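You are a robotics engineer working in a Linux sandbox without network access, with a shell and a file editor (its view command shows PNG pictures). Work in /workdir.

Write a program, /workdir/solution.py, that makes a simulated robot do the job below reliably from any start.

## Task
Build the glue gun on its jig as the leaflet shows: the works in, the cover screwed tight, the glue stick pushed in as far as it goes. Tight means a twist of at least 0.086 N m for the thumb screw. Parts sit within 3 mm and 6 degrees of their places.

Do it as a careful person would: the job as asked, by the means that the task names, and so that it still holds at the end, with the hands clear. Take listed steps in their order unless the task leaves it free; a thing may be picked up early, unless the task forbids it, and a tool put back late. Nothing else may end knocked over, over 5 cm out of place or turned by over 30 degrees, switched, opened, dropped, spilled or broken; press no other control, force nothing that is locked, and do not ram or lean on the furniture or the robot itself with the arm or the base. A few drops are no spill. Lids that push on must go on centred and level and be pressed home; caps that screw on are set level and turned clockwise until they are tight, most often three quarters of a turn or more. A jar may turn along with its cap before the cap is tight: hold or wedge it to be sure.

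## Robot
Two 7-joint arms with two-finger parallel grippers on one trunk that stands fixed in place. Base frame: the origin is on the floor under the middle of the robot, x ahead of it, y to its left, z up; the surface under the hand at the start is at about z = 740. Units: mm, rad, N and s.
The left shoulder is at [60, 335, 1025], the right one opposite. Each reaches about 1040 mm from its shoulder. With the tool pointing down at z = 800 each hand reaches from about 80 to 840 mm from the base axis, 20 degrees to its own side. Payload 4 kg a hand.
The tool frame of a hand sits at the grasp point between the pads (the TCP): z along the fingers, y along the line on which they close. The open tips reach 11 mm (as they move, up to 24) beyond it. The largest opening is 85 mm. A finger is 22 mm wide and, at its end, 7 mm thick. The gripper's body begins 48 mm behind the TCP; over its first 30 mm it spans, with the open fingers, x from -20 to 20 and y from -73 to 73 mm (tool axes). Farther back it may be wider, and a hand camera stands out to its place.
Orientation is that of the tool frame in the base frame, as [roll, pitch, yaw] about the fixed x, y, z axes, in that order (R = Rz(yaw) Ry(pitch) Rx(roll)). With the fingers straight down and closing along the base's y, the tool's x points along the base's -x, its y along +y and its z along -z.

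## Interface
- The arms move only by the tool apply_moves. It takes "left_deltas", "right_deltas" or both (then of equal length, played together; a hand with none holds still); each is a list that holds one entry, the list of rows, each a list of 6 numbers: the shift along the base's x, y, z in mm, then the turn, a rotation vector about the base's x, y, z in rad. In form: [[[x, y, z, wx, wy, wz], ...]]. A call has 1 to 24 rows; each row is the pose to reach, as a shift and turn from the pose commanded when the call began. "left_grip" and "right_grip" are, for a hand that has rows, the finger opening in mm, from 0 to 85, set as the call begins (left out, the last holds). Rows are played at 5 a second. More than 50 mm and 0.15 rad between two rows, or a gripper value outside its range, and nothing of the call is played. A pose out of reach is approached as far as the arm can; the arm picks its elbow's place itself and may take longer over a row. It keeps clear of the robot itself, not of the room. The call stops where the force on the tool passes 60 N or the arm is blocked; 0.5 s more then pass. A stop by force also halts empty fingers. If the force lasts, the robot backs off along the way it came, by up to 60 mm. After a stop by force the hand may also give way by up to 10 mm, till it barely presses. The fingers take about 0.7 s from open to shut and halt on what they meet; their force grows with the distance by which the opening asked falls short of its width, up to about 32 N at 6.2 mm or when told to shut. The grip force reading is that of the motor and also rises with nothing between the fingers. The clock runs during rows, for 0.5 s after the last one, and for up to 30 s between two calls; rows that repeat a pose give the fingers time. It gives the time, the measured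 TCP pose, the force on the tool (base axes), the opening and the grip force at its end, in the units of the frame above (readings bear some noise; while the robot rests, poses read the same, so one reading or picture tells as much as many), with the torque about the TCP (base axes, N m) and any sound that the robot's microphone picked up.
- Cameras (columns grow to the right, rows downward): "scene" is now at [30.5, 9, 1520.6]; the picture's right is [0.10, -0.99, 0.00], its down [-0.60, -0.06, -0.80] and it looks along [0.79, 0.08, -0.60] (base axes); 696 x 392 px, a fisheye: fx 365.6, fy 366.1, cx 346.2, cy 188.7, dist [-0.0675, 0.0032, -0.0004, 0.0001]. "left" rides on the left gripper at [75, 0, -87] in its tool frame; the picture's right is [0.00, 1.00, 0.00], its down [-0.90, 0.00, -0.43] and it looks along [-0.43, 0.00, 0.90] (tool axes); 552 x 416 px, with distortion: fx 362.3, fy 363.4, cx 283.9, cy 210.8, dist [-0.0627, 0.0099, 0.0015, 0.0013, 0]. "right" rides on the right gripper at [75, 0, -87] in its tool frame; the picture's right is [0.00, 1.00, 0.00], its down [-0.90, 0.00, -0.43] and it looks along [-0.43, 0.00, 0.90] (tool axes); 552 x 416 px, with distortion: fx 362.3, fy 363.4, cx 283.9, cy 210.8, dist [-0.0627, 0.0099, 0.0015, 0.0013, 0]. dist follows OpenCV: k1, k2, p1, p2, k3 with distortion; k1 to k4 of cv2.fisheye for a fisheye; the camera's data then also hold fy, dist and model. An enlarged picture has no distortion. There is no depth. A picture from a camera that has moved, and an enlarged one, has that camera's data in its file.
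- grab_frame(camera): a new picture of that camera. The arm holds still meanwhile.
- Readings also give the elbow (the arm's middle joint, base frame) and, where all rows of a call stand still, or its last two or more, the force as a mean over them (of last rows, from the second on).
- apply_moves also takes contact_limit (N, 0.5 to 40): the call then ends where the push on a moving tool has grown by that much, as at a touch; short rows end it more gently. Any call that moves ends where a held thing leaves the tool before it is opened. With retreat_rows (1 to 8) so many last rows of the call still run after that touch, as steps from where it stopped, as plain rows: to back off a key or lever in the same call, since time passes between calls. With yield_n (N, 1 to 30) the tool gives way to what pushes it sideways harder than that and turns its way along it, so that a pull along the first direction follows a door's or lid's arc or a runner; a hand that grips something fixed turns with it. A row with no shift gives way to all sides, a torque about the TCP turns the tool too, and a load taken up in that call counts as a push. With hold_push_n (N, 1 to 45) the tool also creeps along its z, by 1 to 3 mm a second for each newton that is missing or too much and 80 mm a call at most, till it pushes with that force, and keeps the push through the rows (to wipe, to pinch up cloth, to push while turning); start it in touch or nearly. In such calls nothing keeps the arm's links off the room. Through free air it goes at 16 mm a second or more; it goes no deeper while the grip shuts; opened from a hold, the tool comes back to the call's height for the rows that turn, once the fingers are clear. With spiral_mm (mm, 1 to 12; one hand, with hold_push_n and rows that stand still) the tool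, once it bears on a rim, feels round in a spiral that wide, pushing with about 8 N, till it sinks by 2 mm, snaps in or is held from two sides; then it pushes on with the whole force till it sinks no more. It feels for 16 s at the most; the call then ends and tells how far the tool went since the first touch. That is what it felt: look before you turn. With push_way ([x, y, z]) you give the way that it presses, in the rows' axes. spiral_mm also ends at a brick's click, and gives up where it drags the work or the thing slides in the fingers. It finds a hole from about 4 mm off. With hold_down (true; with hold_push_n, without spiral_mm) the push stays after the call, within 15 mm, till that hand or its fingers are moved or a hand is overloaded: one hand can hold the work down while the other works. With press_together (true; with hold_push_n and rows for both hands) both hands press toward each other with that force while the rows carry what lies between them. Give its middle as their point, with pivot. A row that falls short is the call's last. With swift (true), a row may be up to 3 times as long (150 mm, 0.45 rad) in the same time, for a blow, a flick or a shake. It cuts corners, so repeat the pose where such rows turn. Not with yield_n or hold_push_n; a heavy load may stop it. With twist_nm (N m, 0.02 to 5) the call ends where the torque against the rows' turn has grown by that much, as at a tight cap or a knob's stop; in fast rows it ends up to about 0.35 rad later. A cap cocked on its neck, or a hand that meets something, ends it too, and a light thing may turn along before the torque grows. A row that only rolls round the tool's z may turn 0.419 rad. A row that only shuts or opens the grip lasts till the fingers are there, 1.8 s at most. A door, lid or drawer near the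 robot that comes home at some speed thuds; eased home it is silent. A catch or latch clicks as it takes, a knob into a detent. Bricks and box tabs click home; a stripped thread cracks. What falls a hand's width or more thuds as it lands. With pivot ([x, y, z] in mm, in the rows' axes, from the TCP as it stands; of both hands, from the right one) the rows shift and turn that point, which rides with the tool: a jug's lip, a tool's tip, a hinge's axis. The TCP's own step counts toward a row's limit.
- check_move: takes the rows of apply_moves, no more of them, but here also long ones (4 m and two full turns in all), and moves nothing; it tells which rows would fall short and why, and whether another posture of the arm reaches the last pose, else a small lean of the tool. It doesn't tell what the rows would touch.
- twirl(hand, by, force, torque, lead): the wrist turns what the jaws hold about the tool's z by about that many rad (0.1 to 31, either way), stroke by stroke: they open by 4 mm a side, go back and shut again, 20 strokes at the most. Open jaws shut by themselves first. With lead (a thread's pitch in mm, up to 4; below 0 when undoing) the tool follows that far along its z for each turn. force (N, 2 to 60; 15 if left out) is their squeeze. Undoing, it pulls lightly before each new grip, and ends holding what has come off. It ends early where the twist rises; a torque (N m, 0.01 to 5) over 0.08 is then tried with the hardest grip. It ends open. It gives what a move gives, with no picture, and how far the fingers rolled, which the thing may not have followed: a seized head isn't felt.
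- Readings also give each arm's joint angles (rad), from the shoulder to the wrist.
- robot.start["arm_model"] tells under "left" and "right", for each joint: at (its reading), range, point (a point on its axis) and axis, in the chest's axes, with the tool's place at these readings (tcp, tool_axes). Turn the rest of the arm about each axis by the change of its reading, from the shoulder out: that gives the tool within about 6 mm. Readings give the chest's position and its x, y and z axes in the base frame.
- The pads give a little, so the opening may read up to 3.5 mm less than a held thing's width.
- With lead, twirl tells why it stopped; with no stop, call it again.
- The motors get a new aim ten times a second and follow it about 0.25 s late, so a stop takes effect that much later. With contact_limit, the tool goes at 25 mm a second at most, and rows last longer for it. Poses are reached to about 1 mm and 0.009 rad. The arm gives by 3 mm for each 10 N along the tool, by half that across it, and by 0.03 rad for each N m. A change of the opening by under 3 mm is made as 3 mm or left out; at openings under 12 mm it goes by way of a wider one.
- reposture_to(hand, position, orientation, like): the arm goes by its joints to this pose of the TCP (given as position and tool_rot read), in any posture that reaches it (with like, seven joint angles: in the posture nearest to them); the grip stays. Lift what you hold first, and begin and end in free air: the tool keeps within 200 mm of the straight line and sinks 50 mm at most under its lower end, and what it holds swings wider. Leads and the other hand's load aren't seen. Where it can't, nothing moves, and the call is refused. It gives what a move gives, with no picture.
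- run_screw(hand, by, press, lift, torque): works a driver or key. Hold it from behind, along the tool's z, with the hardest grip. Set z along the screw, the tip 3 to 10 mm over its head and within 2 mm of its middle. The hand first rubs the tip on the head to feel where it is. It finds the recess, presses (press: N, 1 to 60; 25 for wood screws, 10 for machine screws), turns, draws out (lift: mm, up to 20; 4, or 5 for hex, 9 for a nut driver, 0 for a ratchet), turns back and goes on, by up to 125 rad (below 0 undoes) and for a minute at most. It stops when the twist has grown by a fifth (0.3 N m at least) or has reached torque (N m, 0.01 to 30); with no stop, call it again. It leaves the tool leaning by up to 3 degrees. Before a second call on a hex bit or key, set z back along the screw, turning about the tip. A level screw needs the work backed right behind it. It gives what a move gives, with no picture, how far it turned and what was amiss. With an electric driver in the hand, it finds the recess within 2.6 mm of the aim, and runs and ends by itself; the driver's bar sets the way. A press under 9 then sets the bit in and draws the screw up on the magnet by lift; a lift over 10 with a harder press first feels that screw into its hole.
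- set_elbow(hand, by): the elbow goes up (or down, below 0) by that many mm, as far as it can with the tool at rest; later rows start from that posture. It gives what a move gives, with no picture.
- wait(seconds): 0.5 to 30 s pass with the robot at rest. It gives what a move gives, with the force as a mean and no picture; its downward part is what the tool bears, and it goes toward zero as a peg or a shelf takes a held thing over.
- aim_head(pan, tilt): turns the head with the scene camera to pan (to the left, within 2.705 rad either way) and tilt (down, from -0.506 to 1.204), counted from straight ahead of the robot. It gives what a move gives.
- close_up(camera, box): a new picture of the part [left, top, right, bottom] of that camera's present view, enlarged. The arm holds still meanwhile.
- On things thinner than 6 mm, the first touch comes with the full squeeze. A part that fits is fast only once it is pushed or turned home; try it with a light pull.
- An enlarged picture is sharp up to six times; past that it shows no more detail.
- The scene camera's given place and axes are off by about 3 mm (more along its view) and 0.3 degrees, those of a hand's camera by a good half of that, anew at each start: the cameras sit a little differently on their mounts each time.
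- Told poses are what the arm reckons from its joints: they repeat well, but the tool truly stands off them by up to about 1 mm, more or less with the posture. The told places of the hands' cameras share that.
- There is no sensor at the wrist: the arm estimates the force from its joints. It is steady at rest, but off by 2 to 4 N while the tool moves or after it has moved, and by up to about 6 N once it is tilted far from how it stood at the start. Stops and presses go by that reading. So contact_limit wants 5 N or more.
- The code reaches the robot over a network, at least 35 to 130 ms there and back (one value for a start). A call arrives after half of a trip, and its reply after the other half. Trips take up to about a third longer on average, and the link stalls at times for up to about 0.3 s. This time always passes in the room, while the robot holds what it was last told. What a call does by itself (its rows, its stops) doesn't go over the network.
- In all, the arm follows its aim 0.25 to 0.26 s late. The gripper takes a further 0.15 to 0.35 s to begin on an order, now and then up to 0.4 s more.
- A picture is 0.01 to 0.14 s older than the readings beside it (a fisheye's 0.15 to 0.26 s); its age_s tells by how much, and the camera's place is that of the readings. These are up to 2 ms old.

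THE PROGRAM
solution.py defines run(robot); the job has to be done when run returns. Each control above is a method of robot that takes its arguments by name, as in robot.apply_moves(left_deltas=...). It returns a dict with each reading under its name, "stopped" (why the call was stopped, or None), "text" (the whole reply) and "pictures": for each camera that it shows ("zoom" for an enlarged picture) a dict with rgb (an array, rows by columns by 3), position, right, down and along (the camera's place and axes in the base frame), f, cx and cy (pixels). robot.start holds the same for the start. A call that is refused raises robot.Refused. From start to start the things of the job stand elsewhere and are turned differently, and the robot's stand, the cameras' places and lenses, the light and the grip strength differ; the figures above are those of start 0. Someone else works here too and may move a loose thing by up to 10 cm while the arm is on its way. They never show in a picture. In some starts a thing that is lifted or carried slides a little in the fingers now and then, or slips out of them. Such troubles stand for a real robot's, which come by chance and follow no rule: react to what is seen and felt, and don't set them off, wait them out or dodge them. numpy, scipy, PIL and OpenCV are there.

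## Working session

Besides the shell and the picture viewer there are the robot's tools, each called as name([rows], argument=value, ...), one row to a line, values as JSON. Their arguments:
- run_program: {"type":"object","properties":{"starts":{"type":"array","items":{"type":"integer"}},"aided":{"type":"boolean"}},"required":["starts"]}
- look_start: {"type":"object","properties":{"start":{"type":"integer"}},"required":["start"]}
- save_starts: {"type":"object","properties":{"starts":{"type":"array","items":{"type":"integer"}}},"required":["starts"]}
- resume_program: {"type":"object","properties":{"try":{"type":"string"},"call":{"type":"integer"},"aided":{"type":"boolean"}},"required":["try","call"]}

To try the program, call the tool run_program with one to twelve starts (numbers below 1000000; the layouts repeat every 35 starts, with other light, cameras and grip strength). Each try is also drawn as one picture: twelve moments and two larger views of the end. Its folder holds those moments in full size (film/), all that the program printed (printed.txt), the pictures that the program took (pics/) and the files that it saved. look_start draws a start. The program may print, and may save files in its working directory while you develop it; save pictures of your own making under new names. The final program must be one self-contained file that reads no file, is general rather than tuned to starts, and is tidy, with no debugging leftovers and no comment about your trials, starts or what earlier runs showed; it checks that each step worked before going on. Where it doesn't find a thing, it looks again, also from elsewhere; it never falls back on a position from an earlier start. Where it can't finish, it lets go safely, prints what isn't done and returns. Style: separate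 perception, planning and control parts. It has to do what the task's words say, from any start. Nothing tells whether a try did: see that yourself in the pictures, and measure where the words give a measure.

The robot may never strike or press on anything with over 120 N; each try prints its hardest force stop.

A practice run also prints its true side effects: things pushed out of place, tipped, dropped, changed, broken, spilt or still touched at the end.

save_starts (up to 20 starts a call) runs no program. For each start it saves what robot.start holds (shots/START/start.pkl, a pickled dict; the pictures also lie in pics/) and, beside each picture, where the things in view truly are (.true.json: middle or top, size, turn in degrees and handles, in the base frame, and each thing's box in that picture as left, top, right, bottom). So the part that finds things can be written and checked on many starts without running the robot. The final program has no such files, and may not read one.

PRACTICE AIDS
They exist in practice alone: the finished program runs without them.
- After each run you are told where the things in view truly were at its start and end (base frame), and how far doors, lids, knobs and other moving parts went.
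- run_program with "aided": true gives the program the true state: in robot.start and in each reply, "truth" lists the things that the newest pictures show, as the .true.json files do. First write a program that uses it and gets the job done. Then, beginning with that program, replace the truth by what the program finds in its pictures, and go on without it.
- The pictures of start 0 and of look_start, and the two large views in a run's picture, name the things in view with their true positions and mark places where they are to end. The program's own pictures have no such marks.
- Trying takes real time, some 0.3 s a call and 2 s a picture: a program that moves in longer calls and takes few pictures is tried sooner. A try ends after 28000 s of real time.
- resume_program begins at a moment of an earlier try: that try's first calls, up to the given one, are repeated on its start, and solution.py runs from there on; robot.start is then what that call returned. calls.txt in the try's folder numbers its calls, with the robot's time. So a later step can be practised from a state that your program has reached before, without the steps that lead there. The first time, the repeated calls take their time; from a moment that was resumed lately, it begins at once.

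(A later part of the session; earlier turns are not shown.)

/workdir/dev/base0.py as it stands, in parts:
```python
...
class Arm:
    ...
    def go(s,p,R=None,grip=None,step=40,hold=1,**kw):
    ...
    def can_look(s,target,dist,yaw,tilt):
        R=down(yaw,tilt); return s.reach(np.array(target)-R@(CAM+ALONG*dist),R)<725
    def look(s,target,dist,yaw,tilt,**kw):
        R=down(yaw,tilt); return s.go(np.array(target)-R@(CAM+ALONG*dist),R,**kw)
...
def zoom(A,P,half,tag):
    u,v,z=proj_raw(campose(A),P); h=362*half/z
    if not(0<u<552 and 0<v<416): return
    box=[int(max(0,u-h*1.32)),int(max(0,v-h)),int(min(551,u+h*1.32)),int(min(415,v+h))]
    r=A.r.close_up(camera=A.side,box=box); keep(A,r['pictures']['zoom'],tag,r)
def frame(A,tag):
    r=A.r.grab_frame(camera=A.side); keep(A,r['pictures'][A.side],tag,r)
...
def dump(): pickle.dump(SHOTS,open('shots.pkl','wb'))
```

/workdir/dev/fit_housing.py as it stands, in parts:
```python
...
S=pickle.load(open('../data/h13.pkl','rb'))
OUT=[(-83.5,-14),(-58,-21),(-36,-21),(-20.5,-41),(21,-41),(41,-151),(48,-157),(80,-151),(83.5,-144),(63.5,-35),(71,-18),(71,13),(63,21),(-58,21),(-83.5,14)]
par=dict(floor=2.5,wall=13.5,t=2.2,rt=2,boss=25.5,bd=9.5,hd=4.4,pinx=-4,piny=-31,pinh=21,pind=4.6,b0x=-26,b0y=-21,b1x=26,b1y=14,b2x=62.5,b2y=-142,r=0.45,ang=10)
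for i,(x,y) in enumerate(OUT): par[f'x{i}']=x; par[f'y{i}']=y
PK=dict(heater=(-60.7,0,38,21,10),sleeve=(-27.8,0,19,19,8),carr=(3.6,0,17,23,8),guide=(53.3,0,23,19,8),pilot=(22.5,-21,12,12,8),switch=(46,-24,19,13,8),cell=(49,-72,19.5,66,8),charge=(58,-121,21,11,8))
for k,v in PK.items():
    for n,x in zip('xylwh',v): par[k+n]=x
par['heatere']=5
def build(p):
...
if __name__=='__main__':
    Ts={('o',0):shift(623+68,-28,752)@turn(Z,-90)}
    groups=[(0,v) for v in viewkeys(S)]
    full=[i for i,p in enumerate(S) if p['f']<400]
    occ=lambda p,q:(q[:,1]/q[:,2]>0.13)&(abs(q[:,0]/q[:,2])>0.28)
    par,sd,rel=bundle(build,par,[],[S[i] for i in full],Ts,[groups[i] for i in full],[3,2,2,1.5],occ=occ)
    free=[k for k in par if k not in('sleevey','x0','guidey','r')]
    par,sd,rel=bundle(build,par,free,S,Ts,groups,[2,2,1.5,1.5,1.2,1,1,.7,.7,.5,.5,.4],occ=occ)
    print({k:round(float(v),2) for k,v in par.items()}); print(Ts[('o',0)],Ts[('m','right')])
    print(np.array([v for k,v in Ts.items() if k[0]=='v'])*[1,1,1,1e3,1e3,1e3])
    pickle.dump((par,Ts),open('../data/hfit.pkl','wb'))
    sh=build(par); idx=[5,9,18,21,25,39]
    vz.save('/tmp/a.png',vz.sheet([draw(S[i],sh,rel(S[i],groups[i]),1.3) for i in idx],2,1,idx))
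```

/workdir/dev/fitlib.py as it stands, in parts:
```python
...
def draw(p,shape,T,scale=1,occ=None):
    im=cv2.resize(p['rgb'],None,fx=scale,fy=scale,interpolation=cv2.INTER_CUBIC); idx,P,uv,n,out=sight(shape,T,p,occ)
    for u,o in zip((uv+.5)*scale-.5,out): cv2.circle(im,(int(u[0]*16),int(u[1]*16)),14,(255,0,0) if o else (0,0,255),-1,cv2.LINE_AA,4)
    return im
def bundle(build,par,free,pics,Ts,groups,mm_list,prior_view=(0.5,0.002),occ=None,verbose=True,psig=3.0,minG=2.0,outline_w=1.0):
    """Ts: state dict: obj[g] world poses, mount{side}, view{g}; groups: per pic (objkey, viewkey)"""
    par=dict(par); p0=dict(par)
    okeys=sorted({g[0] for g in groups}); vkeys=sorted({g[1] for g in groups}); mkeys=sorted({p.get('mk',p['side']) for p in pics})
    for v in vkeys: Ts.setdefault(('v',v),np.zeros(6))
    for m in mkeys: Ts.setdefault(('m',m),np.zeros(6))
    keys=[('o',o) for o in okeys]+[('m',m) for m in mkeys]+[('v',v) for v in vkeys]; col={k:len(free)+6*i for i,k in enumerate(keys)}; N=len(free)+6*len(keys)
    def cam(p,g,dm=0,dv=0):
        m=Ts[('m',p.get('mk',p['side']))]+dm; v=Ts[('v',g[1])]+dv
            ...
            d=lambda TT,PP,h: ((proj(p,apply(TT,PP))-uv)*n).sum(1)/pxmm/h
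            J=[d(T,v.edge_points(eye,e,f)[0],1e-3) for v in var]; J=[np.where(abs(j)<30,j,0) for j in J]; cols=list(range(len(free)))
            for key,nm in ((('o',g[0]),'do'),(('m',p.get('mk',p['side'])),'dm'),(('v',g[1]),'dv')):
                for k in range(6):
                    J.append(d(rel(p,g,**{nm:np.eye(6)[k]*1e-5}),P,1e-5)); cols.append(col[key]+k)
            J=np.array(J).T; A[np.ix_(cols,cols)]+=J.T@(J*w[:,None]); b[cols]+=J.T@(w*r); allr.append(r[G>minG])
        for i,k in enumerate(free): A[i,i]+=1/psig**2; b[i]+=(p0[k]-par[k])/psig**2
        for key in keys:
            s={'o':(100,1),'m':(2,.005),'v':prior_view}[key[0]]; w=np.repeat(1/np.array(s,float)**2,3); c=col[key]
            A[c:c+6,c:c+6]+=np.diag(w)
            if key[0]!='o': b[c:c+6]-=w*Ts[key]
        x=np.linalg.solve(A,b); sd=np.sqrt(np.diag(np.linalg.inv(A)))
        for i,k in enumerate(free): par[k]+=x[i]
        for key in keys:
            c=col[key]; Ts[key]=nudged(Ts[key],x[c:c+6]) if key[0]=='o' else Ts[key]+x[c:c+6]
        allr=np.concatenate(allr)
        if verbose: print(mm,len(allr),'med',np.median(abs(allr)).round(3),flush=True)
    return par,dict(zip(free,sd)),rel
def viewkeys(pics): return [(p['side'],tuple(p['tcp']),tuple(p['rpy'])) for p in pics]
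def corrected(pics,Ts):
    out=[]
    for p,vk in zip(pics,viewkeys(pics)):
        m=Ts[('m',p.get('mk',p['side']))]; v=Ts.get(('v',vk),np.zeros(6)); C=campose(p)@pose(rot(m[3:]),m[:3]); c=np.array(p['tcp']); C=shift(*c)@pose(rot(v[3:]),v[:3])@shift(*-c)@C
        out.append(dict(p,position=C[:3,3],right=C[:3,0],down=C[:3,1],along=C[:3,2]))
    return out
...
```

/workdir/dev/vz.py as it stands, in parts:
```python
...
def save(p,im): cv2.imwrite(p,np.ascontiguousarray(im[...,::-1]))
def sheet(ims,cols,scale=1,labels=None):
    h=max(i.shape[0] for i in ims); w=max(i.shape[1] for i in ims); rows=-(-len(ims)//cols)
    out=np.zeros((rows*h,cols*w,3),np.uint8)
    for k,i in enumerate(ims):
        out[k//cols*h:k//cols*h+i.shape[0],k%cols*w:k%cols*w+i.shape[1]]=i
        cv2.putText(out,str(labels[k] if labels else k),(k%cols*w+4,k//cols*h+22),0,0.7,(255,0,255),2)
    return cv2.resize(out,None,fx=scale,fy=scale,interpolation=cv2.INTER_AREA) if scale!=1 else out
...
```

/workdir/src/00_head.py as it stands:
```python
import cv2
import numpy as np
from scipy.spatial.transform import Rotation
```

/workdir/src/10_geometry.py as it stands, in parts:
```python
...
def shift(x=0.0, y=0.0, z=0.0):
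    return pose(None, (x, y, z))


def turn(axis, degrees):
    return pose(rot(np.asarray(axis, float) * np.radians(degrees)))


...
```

View /tmp/a.png

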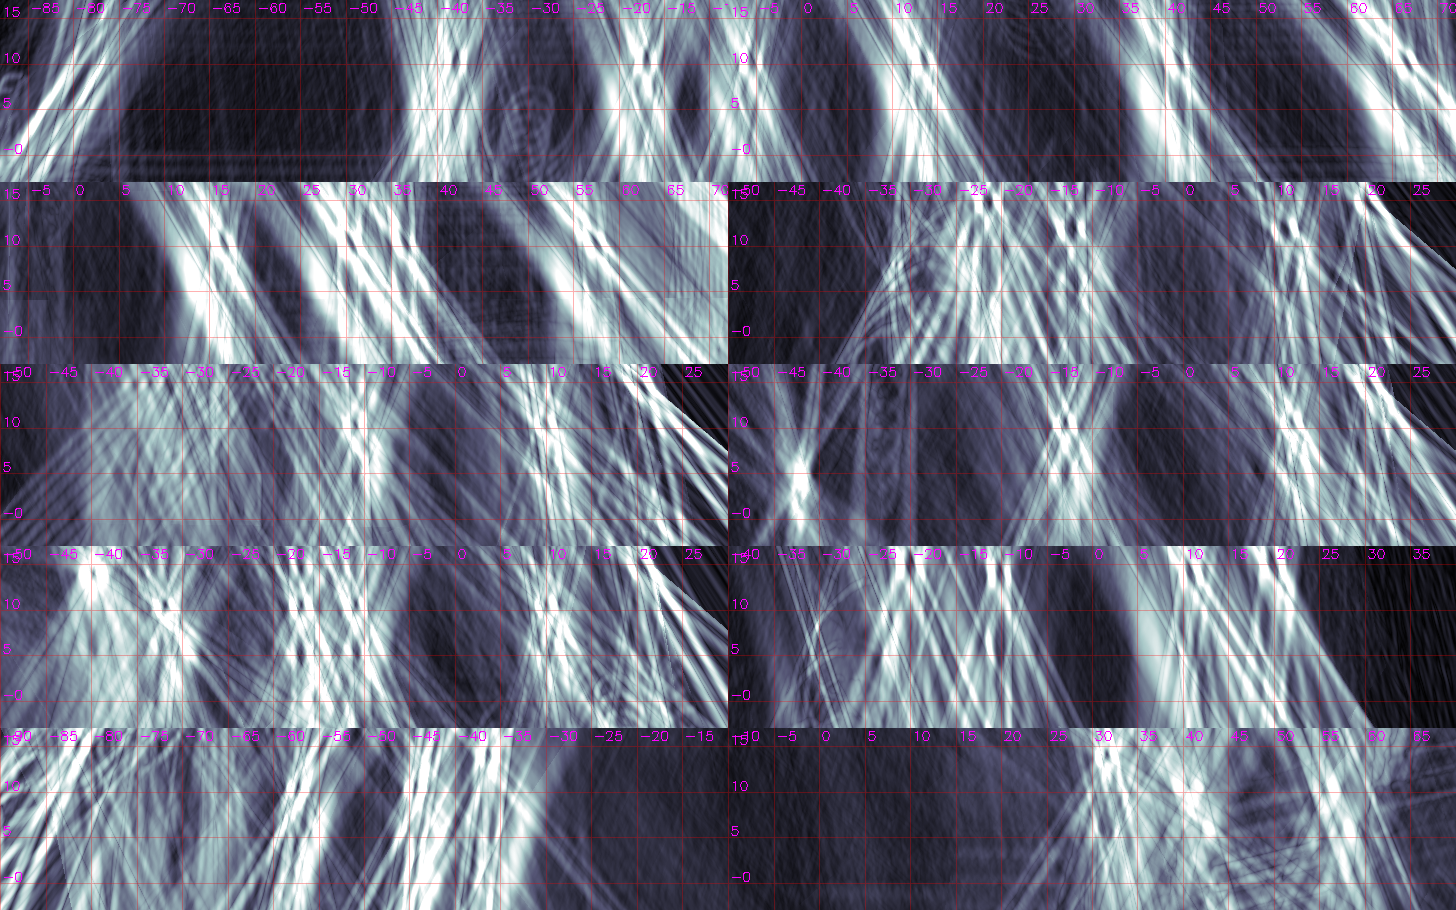

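```bash
cd /workdir/dev; python3 - <<'EOF'
s=open('fit_housing.py').read()
s=s.replace("floor=2.5,wall=13.5","floor=4.5,wall=15.3").replace("pinx=-4,piny=-31,pinh=21,pind=4.6,b0x=-26,b0y=-21,b1x=26,b1y=14,b2x=62.5,b2y=-142","pinx=-4,piny=-31,pinh=22,pind=4.6,b0x=-26,b0y=-21,b1x=28,b1y=14,b2x=62.4,b2y=-141")
s=s.replace("PK=dict(heater=(-60.7,0,38,21,10),sleeve=(-27.8,0,19,19,8),carr=(3.6,0,17,23,8),guide=(53.3,0,23,19,8),pilot=(22.5,-21,12,12,8),switch=(46,-24,19,13,8),cell=(49,-72,19.5,66,8),charge=(58,-121,21,11,8))","PK=dict(heater=(-61,0,37,21,12.3),sleeve=(-28,0,19,19,10.7),carr=(4,0,17,23,10.7),guide=(53,0,23,19,10.7),pilot=(23,-21,12,12,10.7),switch=(46,-24,19,13,10.7),cell=(48.5,-72,19.5,66,14.5),charge=(58,-121,21,11,10.7))")
s=s.replace("par['heatere']=5","par['heatere']=7")
s=s.replace("    Ts={('o',0):shift(623+68,-28,752)@turn(Z,-90)}\n","    Ts,_=pickle.load(open('../data/hcal.pkl','rb')); S=corrected(S,Ts); Ts={('o',0):shift(689.6,-28.35,752.8)@turn(Z,-90)}\n")
s=s.replace("    par,sd,rel=bundle(build,par,[],[S[i] for i in full],Ts,[groups[i] for i in full],[3,2,2,1.5],occ=occ)\n","")
s=s.replace("free=[k for k in par if k not in('sleevey','x0','guidey','r')]","free=[k for k in par if k not in('b0x','b0y','b1x','b1y','b2y','boss','r')]")
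s=s.replace("    par,sd,rel=bundle(build,par,free,S,Ts,groups,[2,2,1.5,1.5,1.2,1,1,.7,.7,.5,.5,.4],occ=occ)","    par,sd,rel=bundle(build,par,free,S,Ts,groups,[1.5,1.5,1.2,1.2,1,1,1,.7,.7],occ=occ,prior_view=(1e-4,1e-6),lock='om')\n    free=[k for k in par if k not in('sleevey','sleevex','guidey','boss','r')]\n    par,sd,rel=bundle(build,par,free,S,Ts,groups,[.7,.5,.5,.4,.4],occ=occ,prior_view=(.1,3e-4),lock='m')")
s=s.replace("    print(np.array([v for k,v in Ts.items() if k[0]=='v'])*[1,1,1,1e3,1e3,1e3])","    print(np.array([v for k,v in Ts.items() if k[0]=='v']).std(0)*[1,1,1,1e3,1e3,1e3])")
s=s.replace("idx=[5,9,18,21,25,39]","idx=[5,21,25,39]")
open('fit_housing.py','w').write(s)
s=open('fitlib.py').read()
s=s.replace("outline_w=1.0):","outline_w=1.0,lock=''):").replace("w=np.repeat(1/np.array(s,float)**2,3); c=col[key]","w=np.repeat(1/np.array(s,float)**2,3); c=col[key]\n            if key[0] in lock: A[c:c+6,c:c+6]+=np.eye(6)*1e13; continue")
open('fitlib.py','w').write(s)
EOF
time python3 fit_housing.py
```

```text
1.5 51345 med 0.458
1.5 52003 med 0.296
1.2 50963 med 0.221
1.2 50741 med 0.187
1 50075 med 0.157
1 50029 med 0.144
1 49953 med 0.138
0.7 49680 med 0.133
0.7 49594 med 0.132
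0.7 49580 med 0.131
0.5 49172 med 0.123
0.5 49212 med 0.122
0.4 48800 med 0.12
0.4 48770 med 0.119
{'floor': 4.31, 'wall': 14.79, 't': 2.26, 'rt': 2.04, 'boss': 25.5, 'bd': 9.25, 'hd': 4.2, 'pinx': -3.98, 'piny': -30.5, 'pinh': 23.9, 'pind': 5.15, 'b0x': -25.97, 'b0y': -21.02, 'b1x': 28.0, 'b1y': 14.03, 'b2x': 62.56, 'b2y': -141.19, 'r': 0.45, 'ang': 10.61, 'x0': -84.06, 'y0': -13.58, 'x1': -57.81, 'y1': -21.61, 'x2': -35.98, 'y2': -21.59, 'x3': -20.11, 'y3': -41.39, 'x4': 22.04, 'y4': -41.49, 'x5': 42.71, 'y5': -152.19, 'x6': 46.94, 'y6': -157.91, 'x7': 79.29, 'y7': -151.76, 'x8': 83.29, 'y8': -142.38, 'x9': 64.11, 'y9': -35.38, 'x10': 72.08, 'y10': -19.46, 'x11': 72.0, 'y11': 11.67, 'x12': 63.45, 'y12': 20.15, 'x13': -56.71, 'y13': 22.93, 'x14': -84.04, 'y14': 14.41, 'heaterx': -60.09, 'heatery': 0.5, 'heaterl': 37.26, 'heaterw': 21.4, 'heaterh': 11.38, 'sleevex': -27.45, 'sleevey': 0.46, 'sleevel': 18.96, 'sleevew': 18.94, 'sleeveh': 10.31, 'carrx': 4.05, 'carry': 0.47, 'carrl': 16.95, 'carrw': 22.94, 'carrh': 10.28, 'guidex': 54.05, 'guidey': 0.53, 'guidel': 22.94, 'guidew': 18.96, 'guideh': 10.24, 'pilotx': 23.55, 'piloty': -20.52, 'pilotl': 11.94, 'pilotw': 11.94, 'piloth': 10.3, 'switchx': 47.04, 'switchy': -23.46, 'switchl': 18.93, 'switchw': 12.93, 'switchh': 10.29, 'cellx': 48.68, 'celly': -71.76, 'celll': 20.77, 'cellw': 65.97, 'cellh': 13.88, 'chargex': 58.83, 'chargey': -121.09, 'chargel': 20.85, 'chargew': 10.9, 'chargeh': 10.43, 'heatere': 7.07}
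[[  0.      1.     -0.001 689.71 ]
 [ -1.      0.      0.002 -28.323]
 [  0.002   0.001   1.    752.675]
 [  0.      0.      0.      1.   ]] [-0. -0. -0.  0. -0.  0.]
[0.085 0.105 0.094 0.169 0.234 0.324]
real	0m53.549s
user	1m27.109s
sys	0m0.360s
```

View /tmp/a.png

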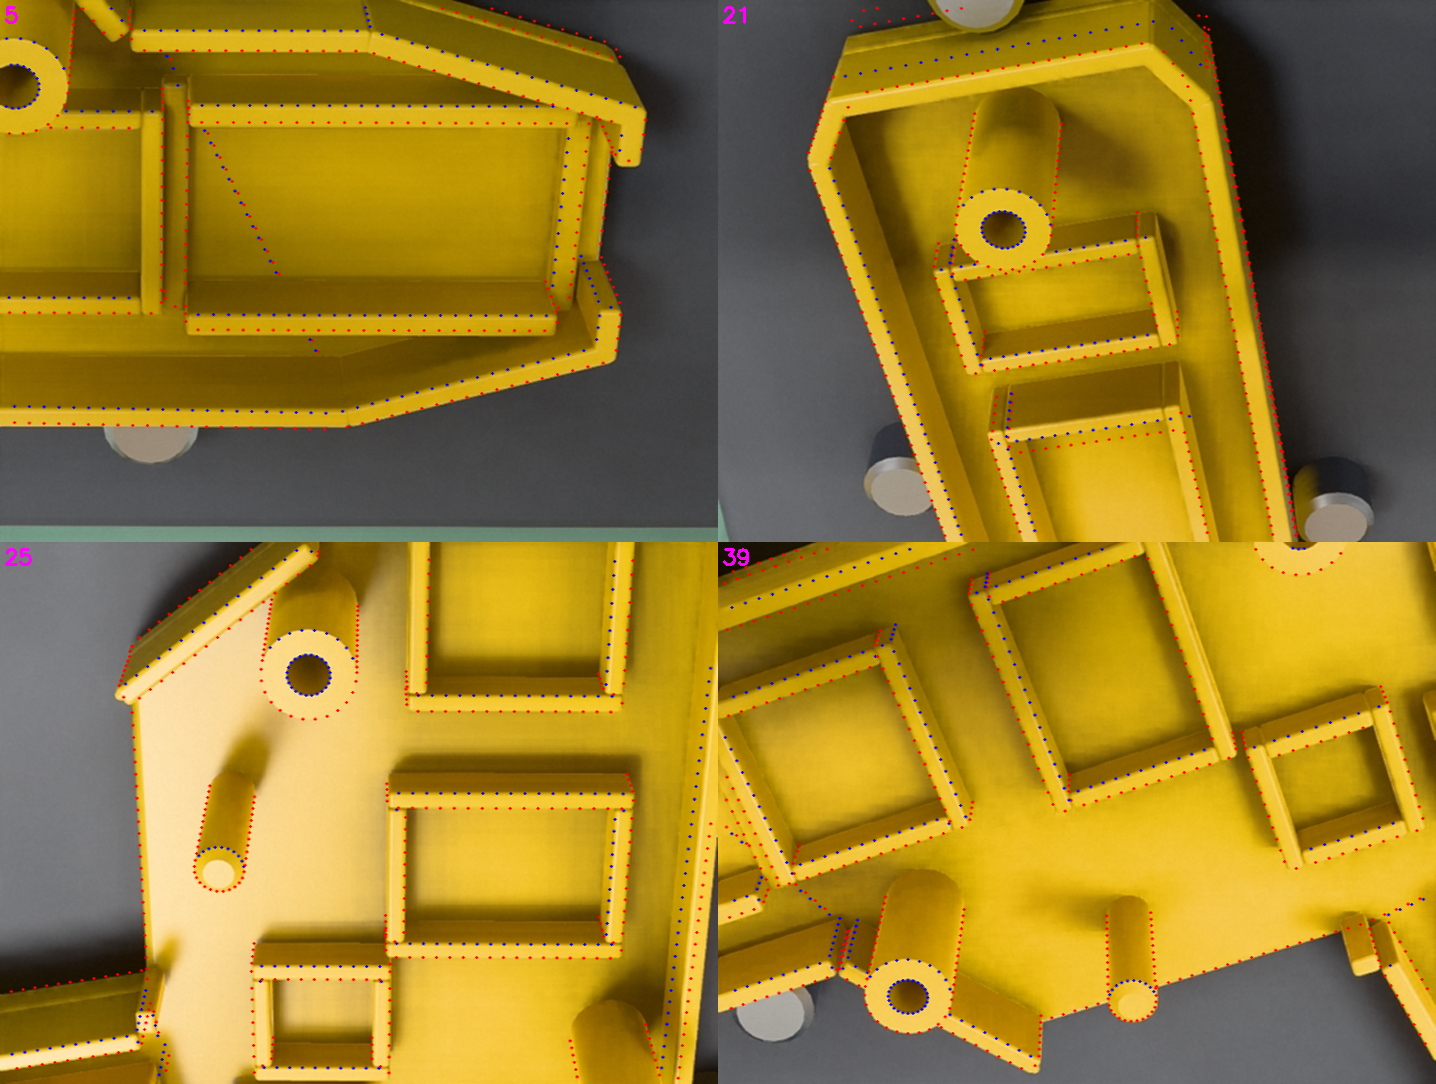

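```bash
cd /workdir/dev; cat > t.py <<'EOF'
from fit_housing import *
par,Ts=pickle.load(open('../data/hfit.pkl','rb')); T0,_=pickle.load(open('../data/hcal.pkl','rb')); S=corrected(corrected(S,T0),Ts)
G=Ts[('o',0)]@shift(0,.5,0)
for k in par:
    if k[0]=='y' or (k[-1]=='y' and k not in('x',)): par[k]-=.5
par.update(x12=64,y12=22,x11=72,y11=14,x13=-58,y13=22,x5=42.3,y5=-149.5,x6=49,y6=-156,x7=79.5,y7=-150.2,x8=83.3,y8=-142.5,celll=19.4,cellx=49.4,celly=-71.3,cellh=14.3)
groups=[(0,v) for v in viewkeys(S)]; occ=lambda p,q:(q[:,1]/q[:,2]>0.13)&(abs(q[:,0]/q[:,2])>0.28)
Ts={('o',0):G}
free=[k for k in par if k not in('sleevey','sleevex','guidey','boss','r')]; par.update(sleevey=0,guidey=0,sleevex=-27.5)
par,sd,rel=bundle(build,par,free,S,Ts,groups,[1,1,.8,.7,.7,.5,.5,.4,.3,.3],occ=occ,prior_view=(.1,3e-4),lock='m',verbose=False)
print({k:round(float(v),2) for k,v in par.items()}); print(Ts[('o',0)])
C=corrected(S,Ts); pickle.dump((par,Ts[('o',0)],[{k:v for k,v in p.items() if k!='img'} for p in C]),open('../data/hfit2.pkl','wb'))
sh=build(par); idx=[22,21,42,40]
vz.save('/tmp/a.png',vz.sheet([draw(S[i],sh,rel(S[i],groups[i]),1.2) for i in idx],2,1,idx))
EOF
time python3 t.py
```

```text
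{'floor': 4.3, 'wall': 14.77, 't': 2.29, 'rt': 2.04, 'boss': 25.5, 'bd': 9.27, 'hd': 4.21, 'pinx': -4.02, 'piny': -31.01, 'pinh': 23.9, 'pind': 5.15, 'b0x': -26.03, 'b0y': -21.5, 'b1x': 28.03, 'b1y': 13.53, 'b2x': 62.48, 'b2y': -141.86, 'r': 0.45, 'ang': 10.55, 'x0': -84.17, 'y0': -14.02, 'x1': -57.9, 'y1': -22.08, 'x2': -36.05, 'y2': -22.07, 'x3': -20.19, 'y3': -41.9, 'x4': 22.01, 'y4': -42.02, 'x5': 42.11, 'y5': -150.21, 'x6': 48.21, 'y6': -156.21, 'x7': 80.19, 'y7': -150.2, 'x8': 83.24, 'y8': -143.09, 'x9': 64.15, 'y9': -35.91, 'x10': 72.15, 'y10': -20.0, 'x11': 72.12, 'y11': 14.06, 'x12': 64.07, 'y12': 22.11, 'x13': -58.17, 'y13': 22.1, 'x14': -84.16, 'y14': 14.01, 'heaterx': -60.13, 'heatery': 0.05, 'heaterl': 37.24, 'heaterw': 21.45, 'heaterh': 11.33, 'sleevex': -27.5, 'sleevey': 0.0, 'sleevel': 18.99, 'sleevew': 18.97, 'sleeveh': 10.31, 'carrx': 4.03, 'carry': -0.01, 'carrl': 16.98, 'carrw': 22.97, 'carrh': 10.29, 'guidex': 54.08, 'guidey': 0.0, 'guidel': 22.97, 'guidew': 18.98, 'guideh': 10.26, 'pilotx': 23.54, 'piloty': -21.03, 'pilotl': 11.95, 'pilotw': 11.96, 'piloth': 10.3, 'switchx': 47.05, 'switchy': -24.0, 'switchl': 18.96, 'switchw': 12.96, 'switchh': 10.3, 'cellx': 49.56, 'celly': -72.16, 'celll': 18.97, 'cellw': 66.08, 'cellh': 13.84, 'chargex': 58.77, 'chargey': -121.73, 'chargel': 20.89, 'chargew': 10.92, 'chargeh': 10.39, 'heatere': 7.11}
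[[  0.001   1.     -0.001 690.259]
 [ -1.      0.001   0.002 -28.331]
 [  0.002   0.001   1.    752.499]
 [  0.      0.      0.      1.   ]]
real	0m40.490s
user	1m4.574s
sys	0m0.382s
```

View /tmp/a.png

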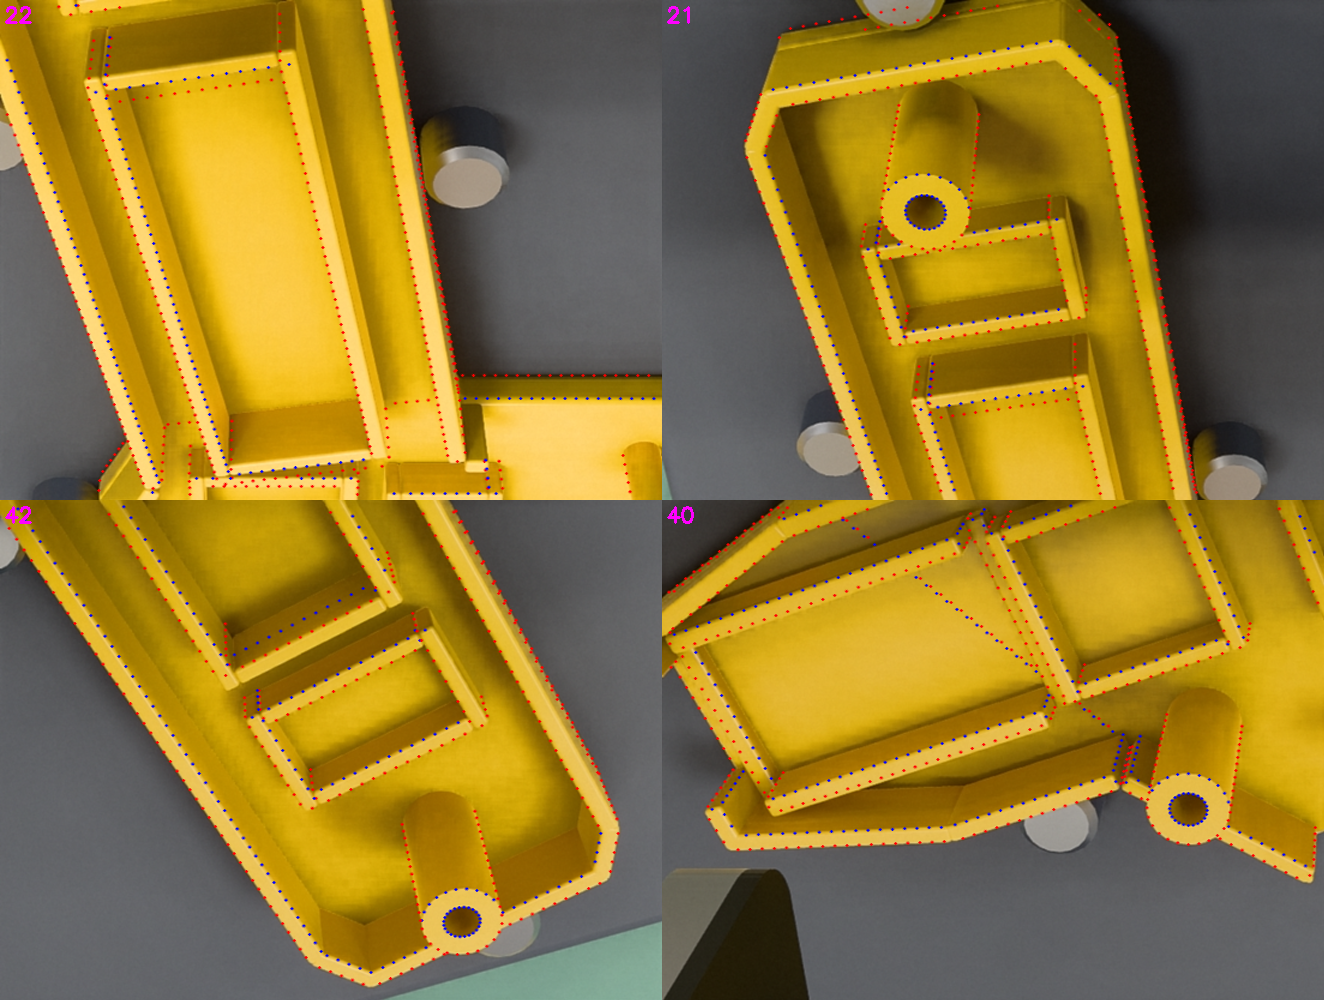

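```bash
cd /workdir; cat dev/base0.py > solution.py; cat >> solution.py <<'EOF'
def run(robot):
    L=Arm(robot,'left'); A=Arm(robot,'right')
    A.go([420,-400,1000]); L.go([380,200,900])
    for arm,c in ((L,[380,200,900]),(A,[380,-200,900])):
        arm.go(c)
        for w in (85,60,40,30,20,12,0):
            arm.go(c,grip=w,hold=6); frame(arm,'f')
            T=np.array(arm.last[arm.side+'_position'])
            if w>40:
                for s in (-1,1): zoom(arm,T+[0,s*(w/2+3),-5],22,'fz')
            else: zoom(arm,T+[0,0,-10],w/2+14,'fz')
        arm.go(c,grip=85)
    A.go([420,-400,1000])
    P=dict(heater=([683,193,758],34),sleeve=([710,253,758],20),carr=([633,221,758],20),guide=([642,120,749],20),trigger=([555,183,756],32),switch=([527,279,762],20),pilot=([676,289,761],20),cell=([491,131,749],36),charge=([618,260,757],20))
    for yaw,tilt in ((0,10),(0,-22),(90,-15),(135,10),(180,-20),(270,-15)):
        for c,names in (([680,240,758],('heater','sleeve','carr','pilot')),([630,190,755],('carr','guide','charge')),([530,210,755],('trigger','switch')),([500,140,750],('cell',))):
            if not L.can_look(c,230,yaw,tilt): print('skip',yaw,tilt,c); continue
            L.look(c,230,yaw,tilt,hold=3); frame(L,'lf')
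            for n in names: zoom(L,P[n][0],P[n][1],n)
    L.look([500,300,760],300,135,0); L.look([500,400,760],300,0,0)
    P=dict(s1=([542,-205,768],20),s2=([615,-165,748],20),s3=([474,-315,748],20),c1=([684,-230,760],40),c2=([684,-305,760],40),c3=([570,-335,760],45),k1=([750,-215,763],25),k2=([750,-330,763],25),rack=([542,-250,760],60))
    for yaw,tilt in ((0,10),(0,-22),(-90,-15),(-135,10),(-180,-20),(-270,-15)):
        for c,names in (([690,-270,758],('c1','c2','k1','k2')),([570,-200,755],('s1','s2','rack')),([530,-320,755],('s3','c3'))):
            if not A.can_look(c,230,yaw,tilt): print('skip',yaw,tilt,c); continue
            A.look(c,230,yaw,tilt,hold=3); frame(A,'rf')
            for n in names: zoom(A,P[n][0],P[n][1],n)
    dump()
EOF
```

```text
(no output)
```

run_program(starts=[13])

```text
start 13: the program ran to its end; ended at 158 s after 236 calls; force stops 0; side effects: none; picture: runs/008_start13/film.png
truly, at the start (base frame, mm): heater middle [683.0, 193.0, 758.0], turned -95.0 degrees; red stick sleeve middle [710.0, 253.0, 758.0], turned 56.0 degrees; white feed carriage middle [633.0, 221.0, 758.0], turned -95.0 degrees; black stick guide middle [642.0, 120.0, 749.0], turned -169.0 degrees; glue gun trigger middle [555.0, 183.0, 756.0], turned -95.0 degrees; power switch middle [527.0, 279.0, 762.0], turned -19.0 degrees; pilot light module middle [676.0, 289.0, 761.0], turned 64.0 degrees; battery cell middle [491.0, 131.0, 749.0], turned -127.0 degrees; charging module middle [618.0, 260.0, 757.0], turned -87.0 degrees; glue gun cover middle [617.0, -281.0, 755.0], turned -88.0 degrees; long glue stick middle [750.0, -273.0, 763.0], turned -88.0 degrees; thumb screw middle [542.0, -205.0, 761.0], turned -88.0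 degrees; thumb screw middle [615.0, -165.0, 748.0], turned -163.0 degrees; thumb screw middle [474.0, -315.0, 748.0], turned -58.0 degrees; left gun parts board middle [611.0, 228.0, 748.0], turned -95.0 degrees; glue gun housing middle [623.0, -28.0, 765.0], turned -90.0 degrees
truly, at the end (base frame, mm): heater middle [683.0, 193.0, 758.0], turned -95.0 degrees; red stick sleeve middle [710.0, 253.0, 758.0], turned 56.0 degrees; white feed carriage middle [633.0, 221.0, 758.0], turned -95.0 degrees; black stick guide middle [642.0, 120.0, 749.0], turned -169.0 degrees; glue gun trigger middle [555.0, 183.0, 756.0], turned -95.0 degrees; battery cell middle [491.0, 131.0, 749.0], turned -127.0 degrees; charging module middle [618.0, 260.0, 757.0], turned -87.0 degrees; glue gun cover middle [617.0, -281.0, 755.0], turned -88.0 degrees; long glue stick middle [750.0, -273.0, 763.0], turned -88.0 degrees; thumb screw middle [542.0, -205.0, 761.0], turned -88.0 degrees; thumb screw middle [615.0, -165.0, 748.0], turned -163.0 degrees; thumb screw middle [474.0, -315.0, 748.0], turned -58.0 degrees; right gun parts board middle [639.0, -277.0, 752.0], turned -88.0 degrees; denim shorts middle [597.0, 564.0, 773.0], its own corners (two of the hem, then the upper outer ends) [[587.0, 518.0, 741.0], [717.0, 527.0, 741.0], [715.0, 632.0, 746.0], [567.0, 657.0, 742.0]], the middle of its top edge [673.0, 584.0, 741.0], 18% lying open; left gun parts board middle [611.0, 228.0, 748.0], turned -95.0 degrees; yellow backdrop cloth middle [632.0, -658.0, 767.0], its own corners [[569.0, -553.0, 741.0], [634.0, -614.0, 741.0], [693.0, -711.0, 769.0], [671.0, -604.0, 757.0]], 18% lying open
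skip 180 -20 [680, 240, 758]
skip 180 -20 [630, 190, 755]
skip -180 -20 [690, -270, 758]
```

```bash
cd /workdir/dev; cp ../runs/008_start13/shots.pkl ../data/p13.pkl; cat > t.py <<'EOF'
from fitlib import *
S=pickle.load(open('../data/p13.pkl','rb'))
idx=[]
for n in ('heater','sleeve','carr','guide','trigger','switch','pilot','cell','charge'):
    l=[i for i,p in enumerate(S) if p['tag']==n]; print(n,l); idx+=[l[1 if n!='carr' else 2],l[2 if n!='carr' else 4],l[-1]]
vz.save('/tmp/a.png',vz.sheet([S[i]['rgb'] for i in idx[:15]],3,.75,idx[:15]))
vz.save('/tmp/b.png',vz.sheet([S[i]['rgb'] for i in idx[15:]],3,.75,idx[15:]))
for n in 'f fz s1 s2 s3 c1 c2 c3 k1 k2 rack lf rf'.split(): print(n,[i for i,p in enumerate(S) if p['tag']==n])
EOF
python3 t.py
```

```text
heater [33, 47, 61, 75, 94]
sleeve [34, 48, 62, 76, 95]
carr [35, 38, 49, 52, 63, 66, 77, 80, 96, 99]
guide [39, 53, 67, 81, 100]
trigger [42, 56, 70, 84, 89, 103]
switch [43, 57, 71, 85, 90, 104]
pilot [36, 50, 64, 78, 97]
cell [45, 59, 73, 87, 92, 106]
charge [40, 54, 68, 82, 101]
f [0, 3, 6, 8, 10, 12, 14, 16, 19, 22, 24, 26, 28, 30]
fz [1, 2, 4, 5, 7, 9, 11, 13, 15, 17, 18, 20, 21, 23, 25, 27, 29, 31]
s1 [113, 125, 137, 149, 156, 168]
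s2 [114, 126, 138, 150, 157, 169]
s3 [117, 129, 141, 153, 160, 172]
c1 [108, 120, 132, 144, 163]
c2 [109, 121, 133, 145, 164]
c3 [118, 130, 142, 154, 161, 173]
k1 [110, 122, 134, 146, 165]
k2 [111, 123, 135, 147, 166]
rack [115, 127, 139, 151, 158, 170]
lf [32, 37, 41, 44, 46, 51, 55, 58, 60, 65, 69, 72, 74, 79, 83, 86, 88, 91, 93, 98, 102, 105]
rf [107, 112, 116, 119, 124, 128, 131, 136, 140, 143, 148, 152, 155, 159, 162, 167, 171]
```

View /tmp/a.png

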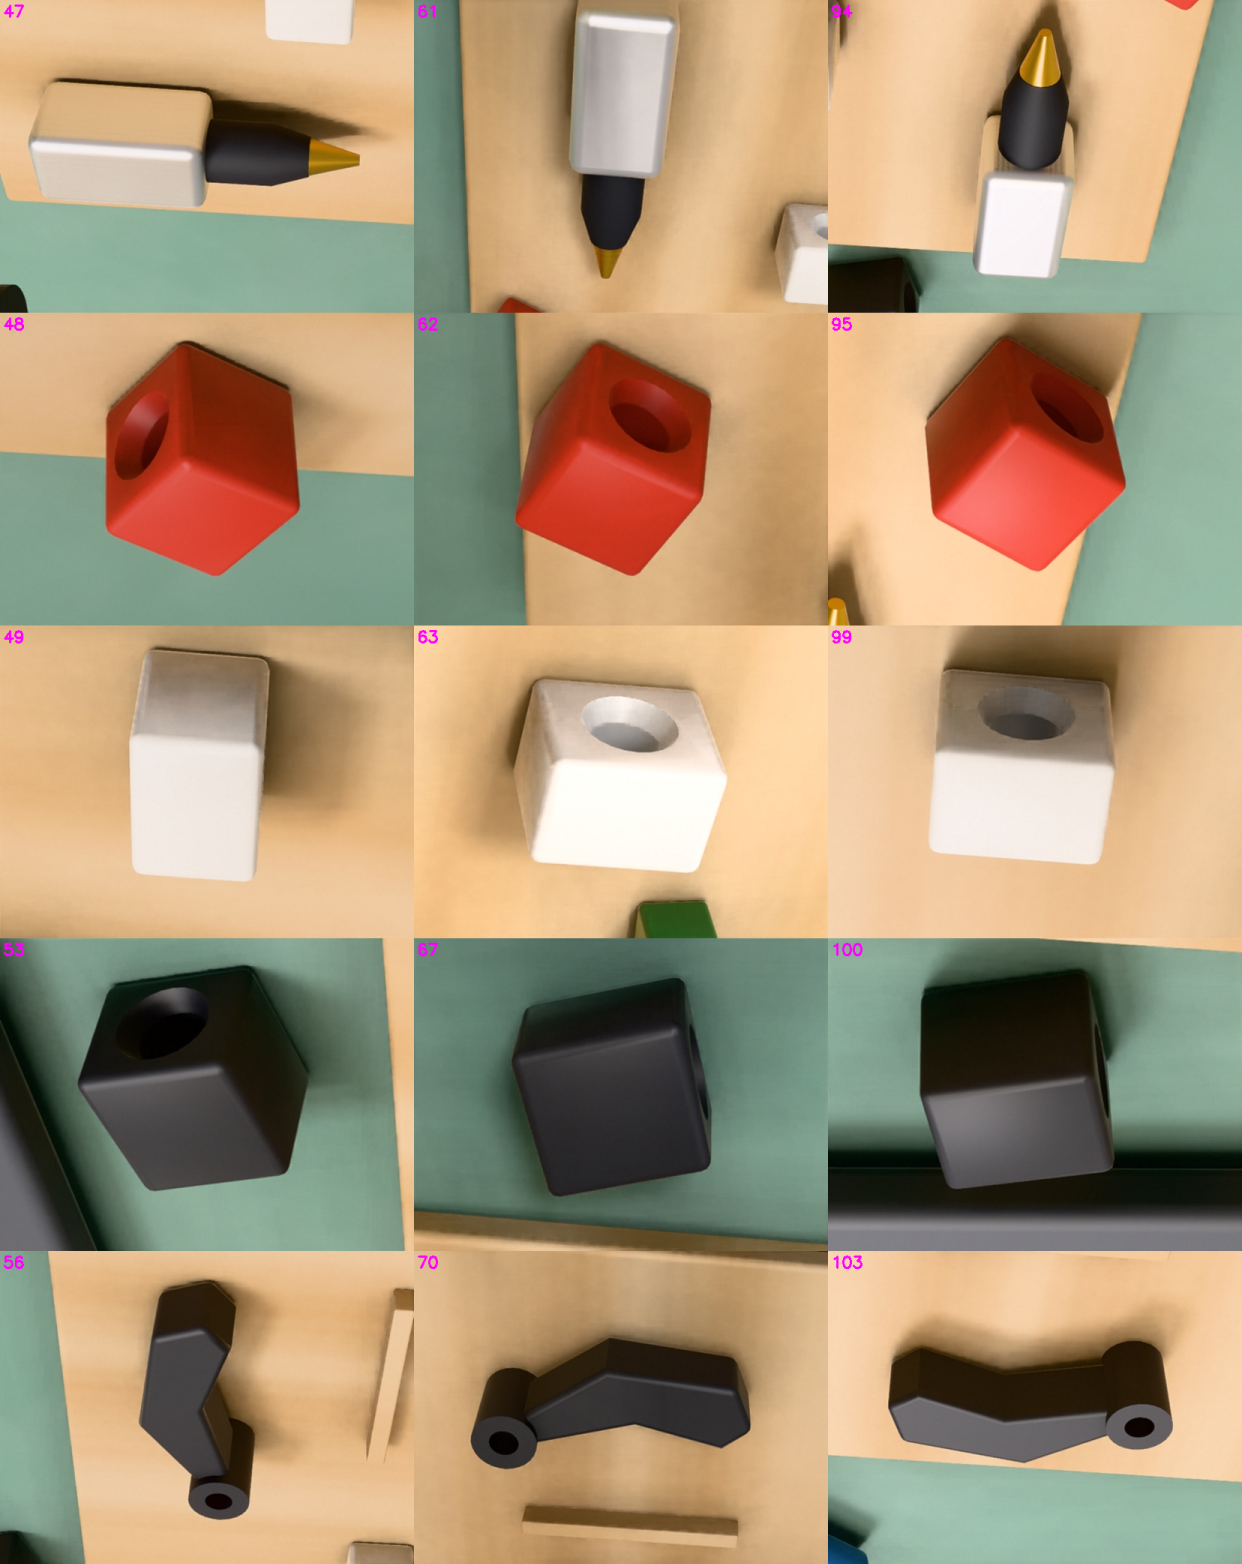

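View /tmp/b.png

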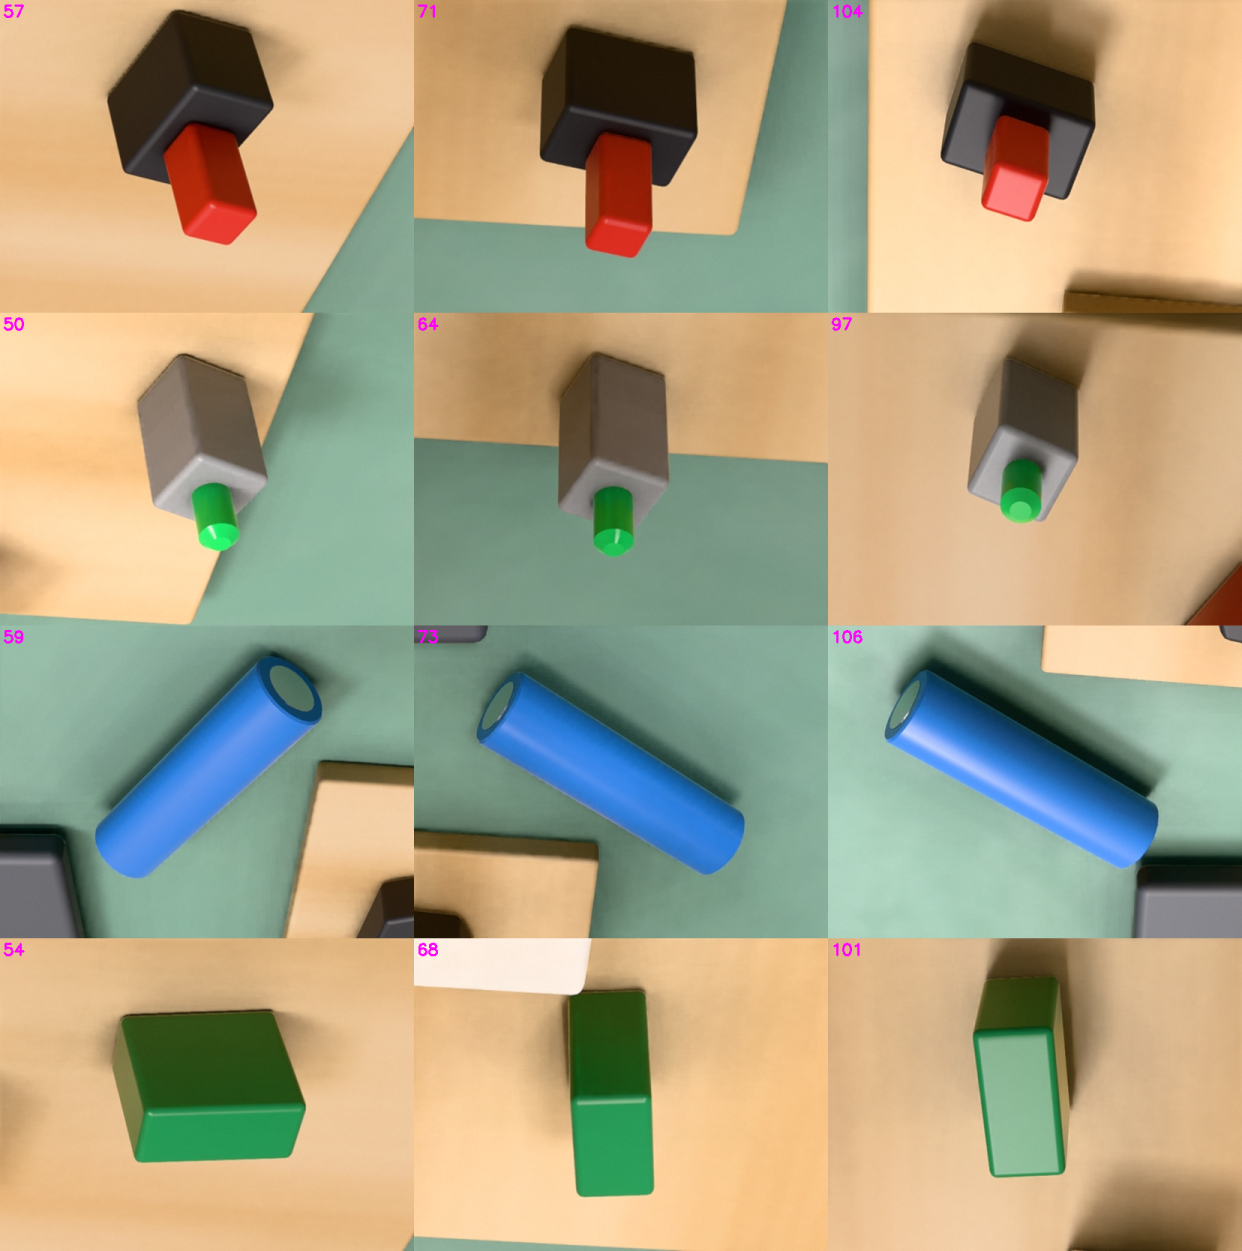

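```bash
cd /workdir/dev; cat > t.py <<'EOF'
from fitlib import *
S=pickle.load(open('../data/p13.pkl','rb'))
idx=[0,1,8,9,14,15,45,87,92,125,126,141]
vz.save('/tmp/a.png',vz.sheet([S[i]['rgb'] for i in idx],3,.85,idx))
idx=[120,121,130,122,147,127,119,33,75]
vz.save('/tmp/b.png',vz.sheet([S[i]['rgb'] for i in idx],3,.85,idx))
print([(S[i]['width']) for i in range(32)])
EOF
python3 t.py
```

```text
[85.1, 85.1, 85.1, 60.4, 60.4, 60.4, 40.3, 40.3, 30.4, 30.4, 20.5, 20.5, 12.5, 12.5, 0.0, 0.0, 85.1, 85.1, 85.1, 60.1, 60.1, 60.1, 39.9, 39.9, 30.0, 30.0, 20.1, 20.1, 11.9, 11.9, 0.0, 0.0]
```

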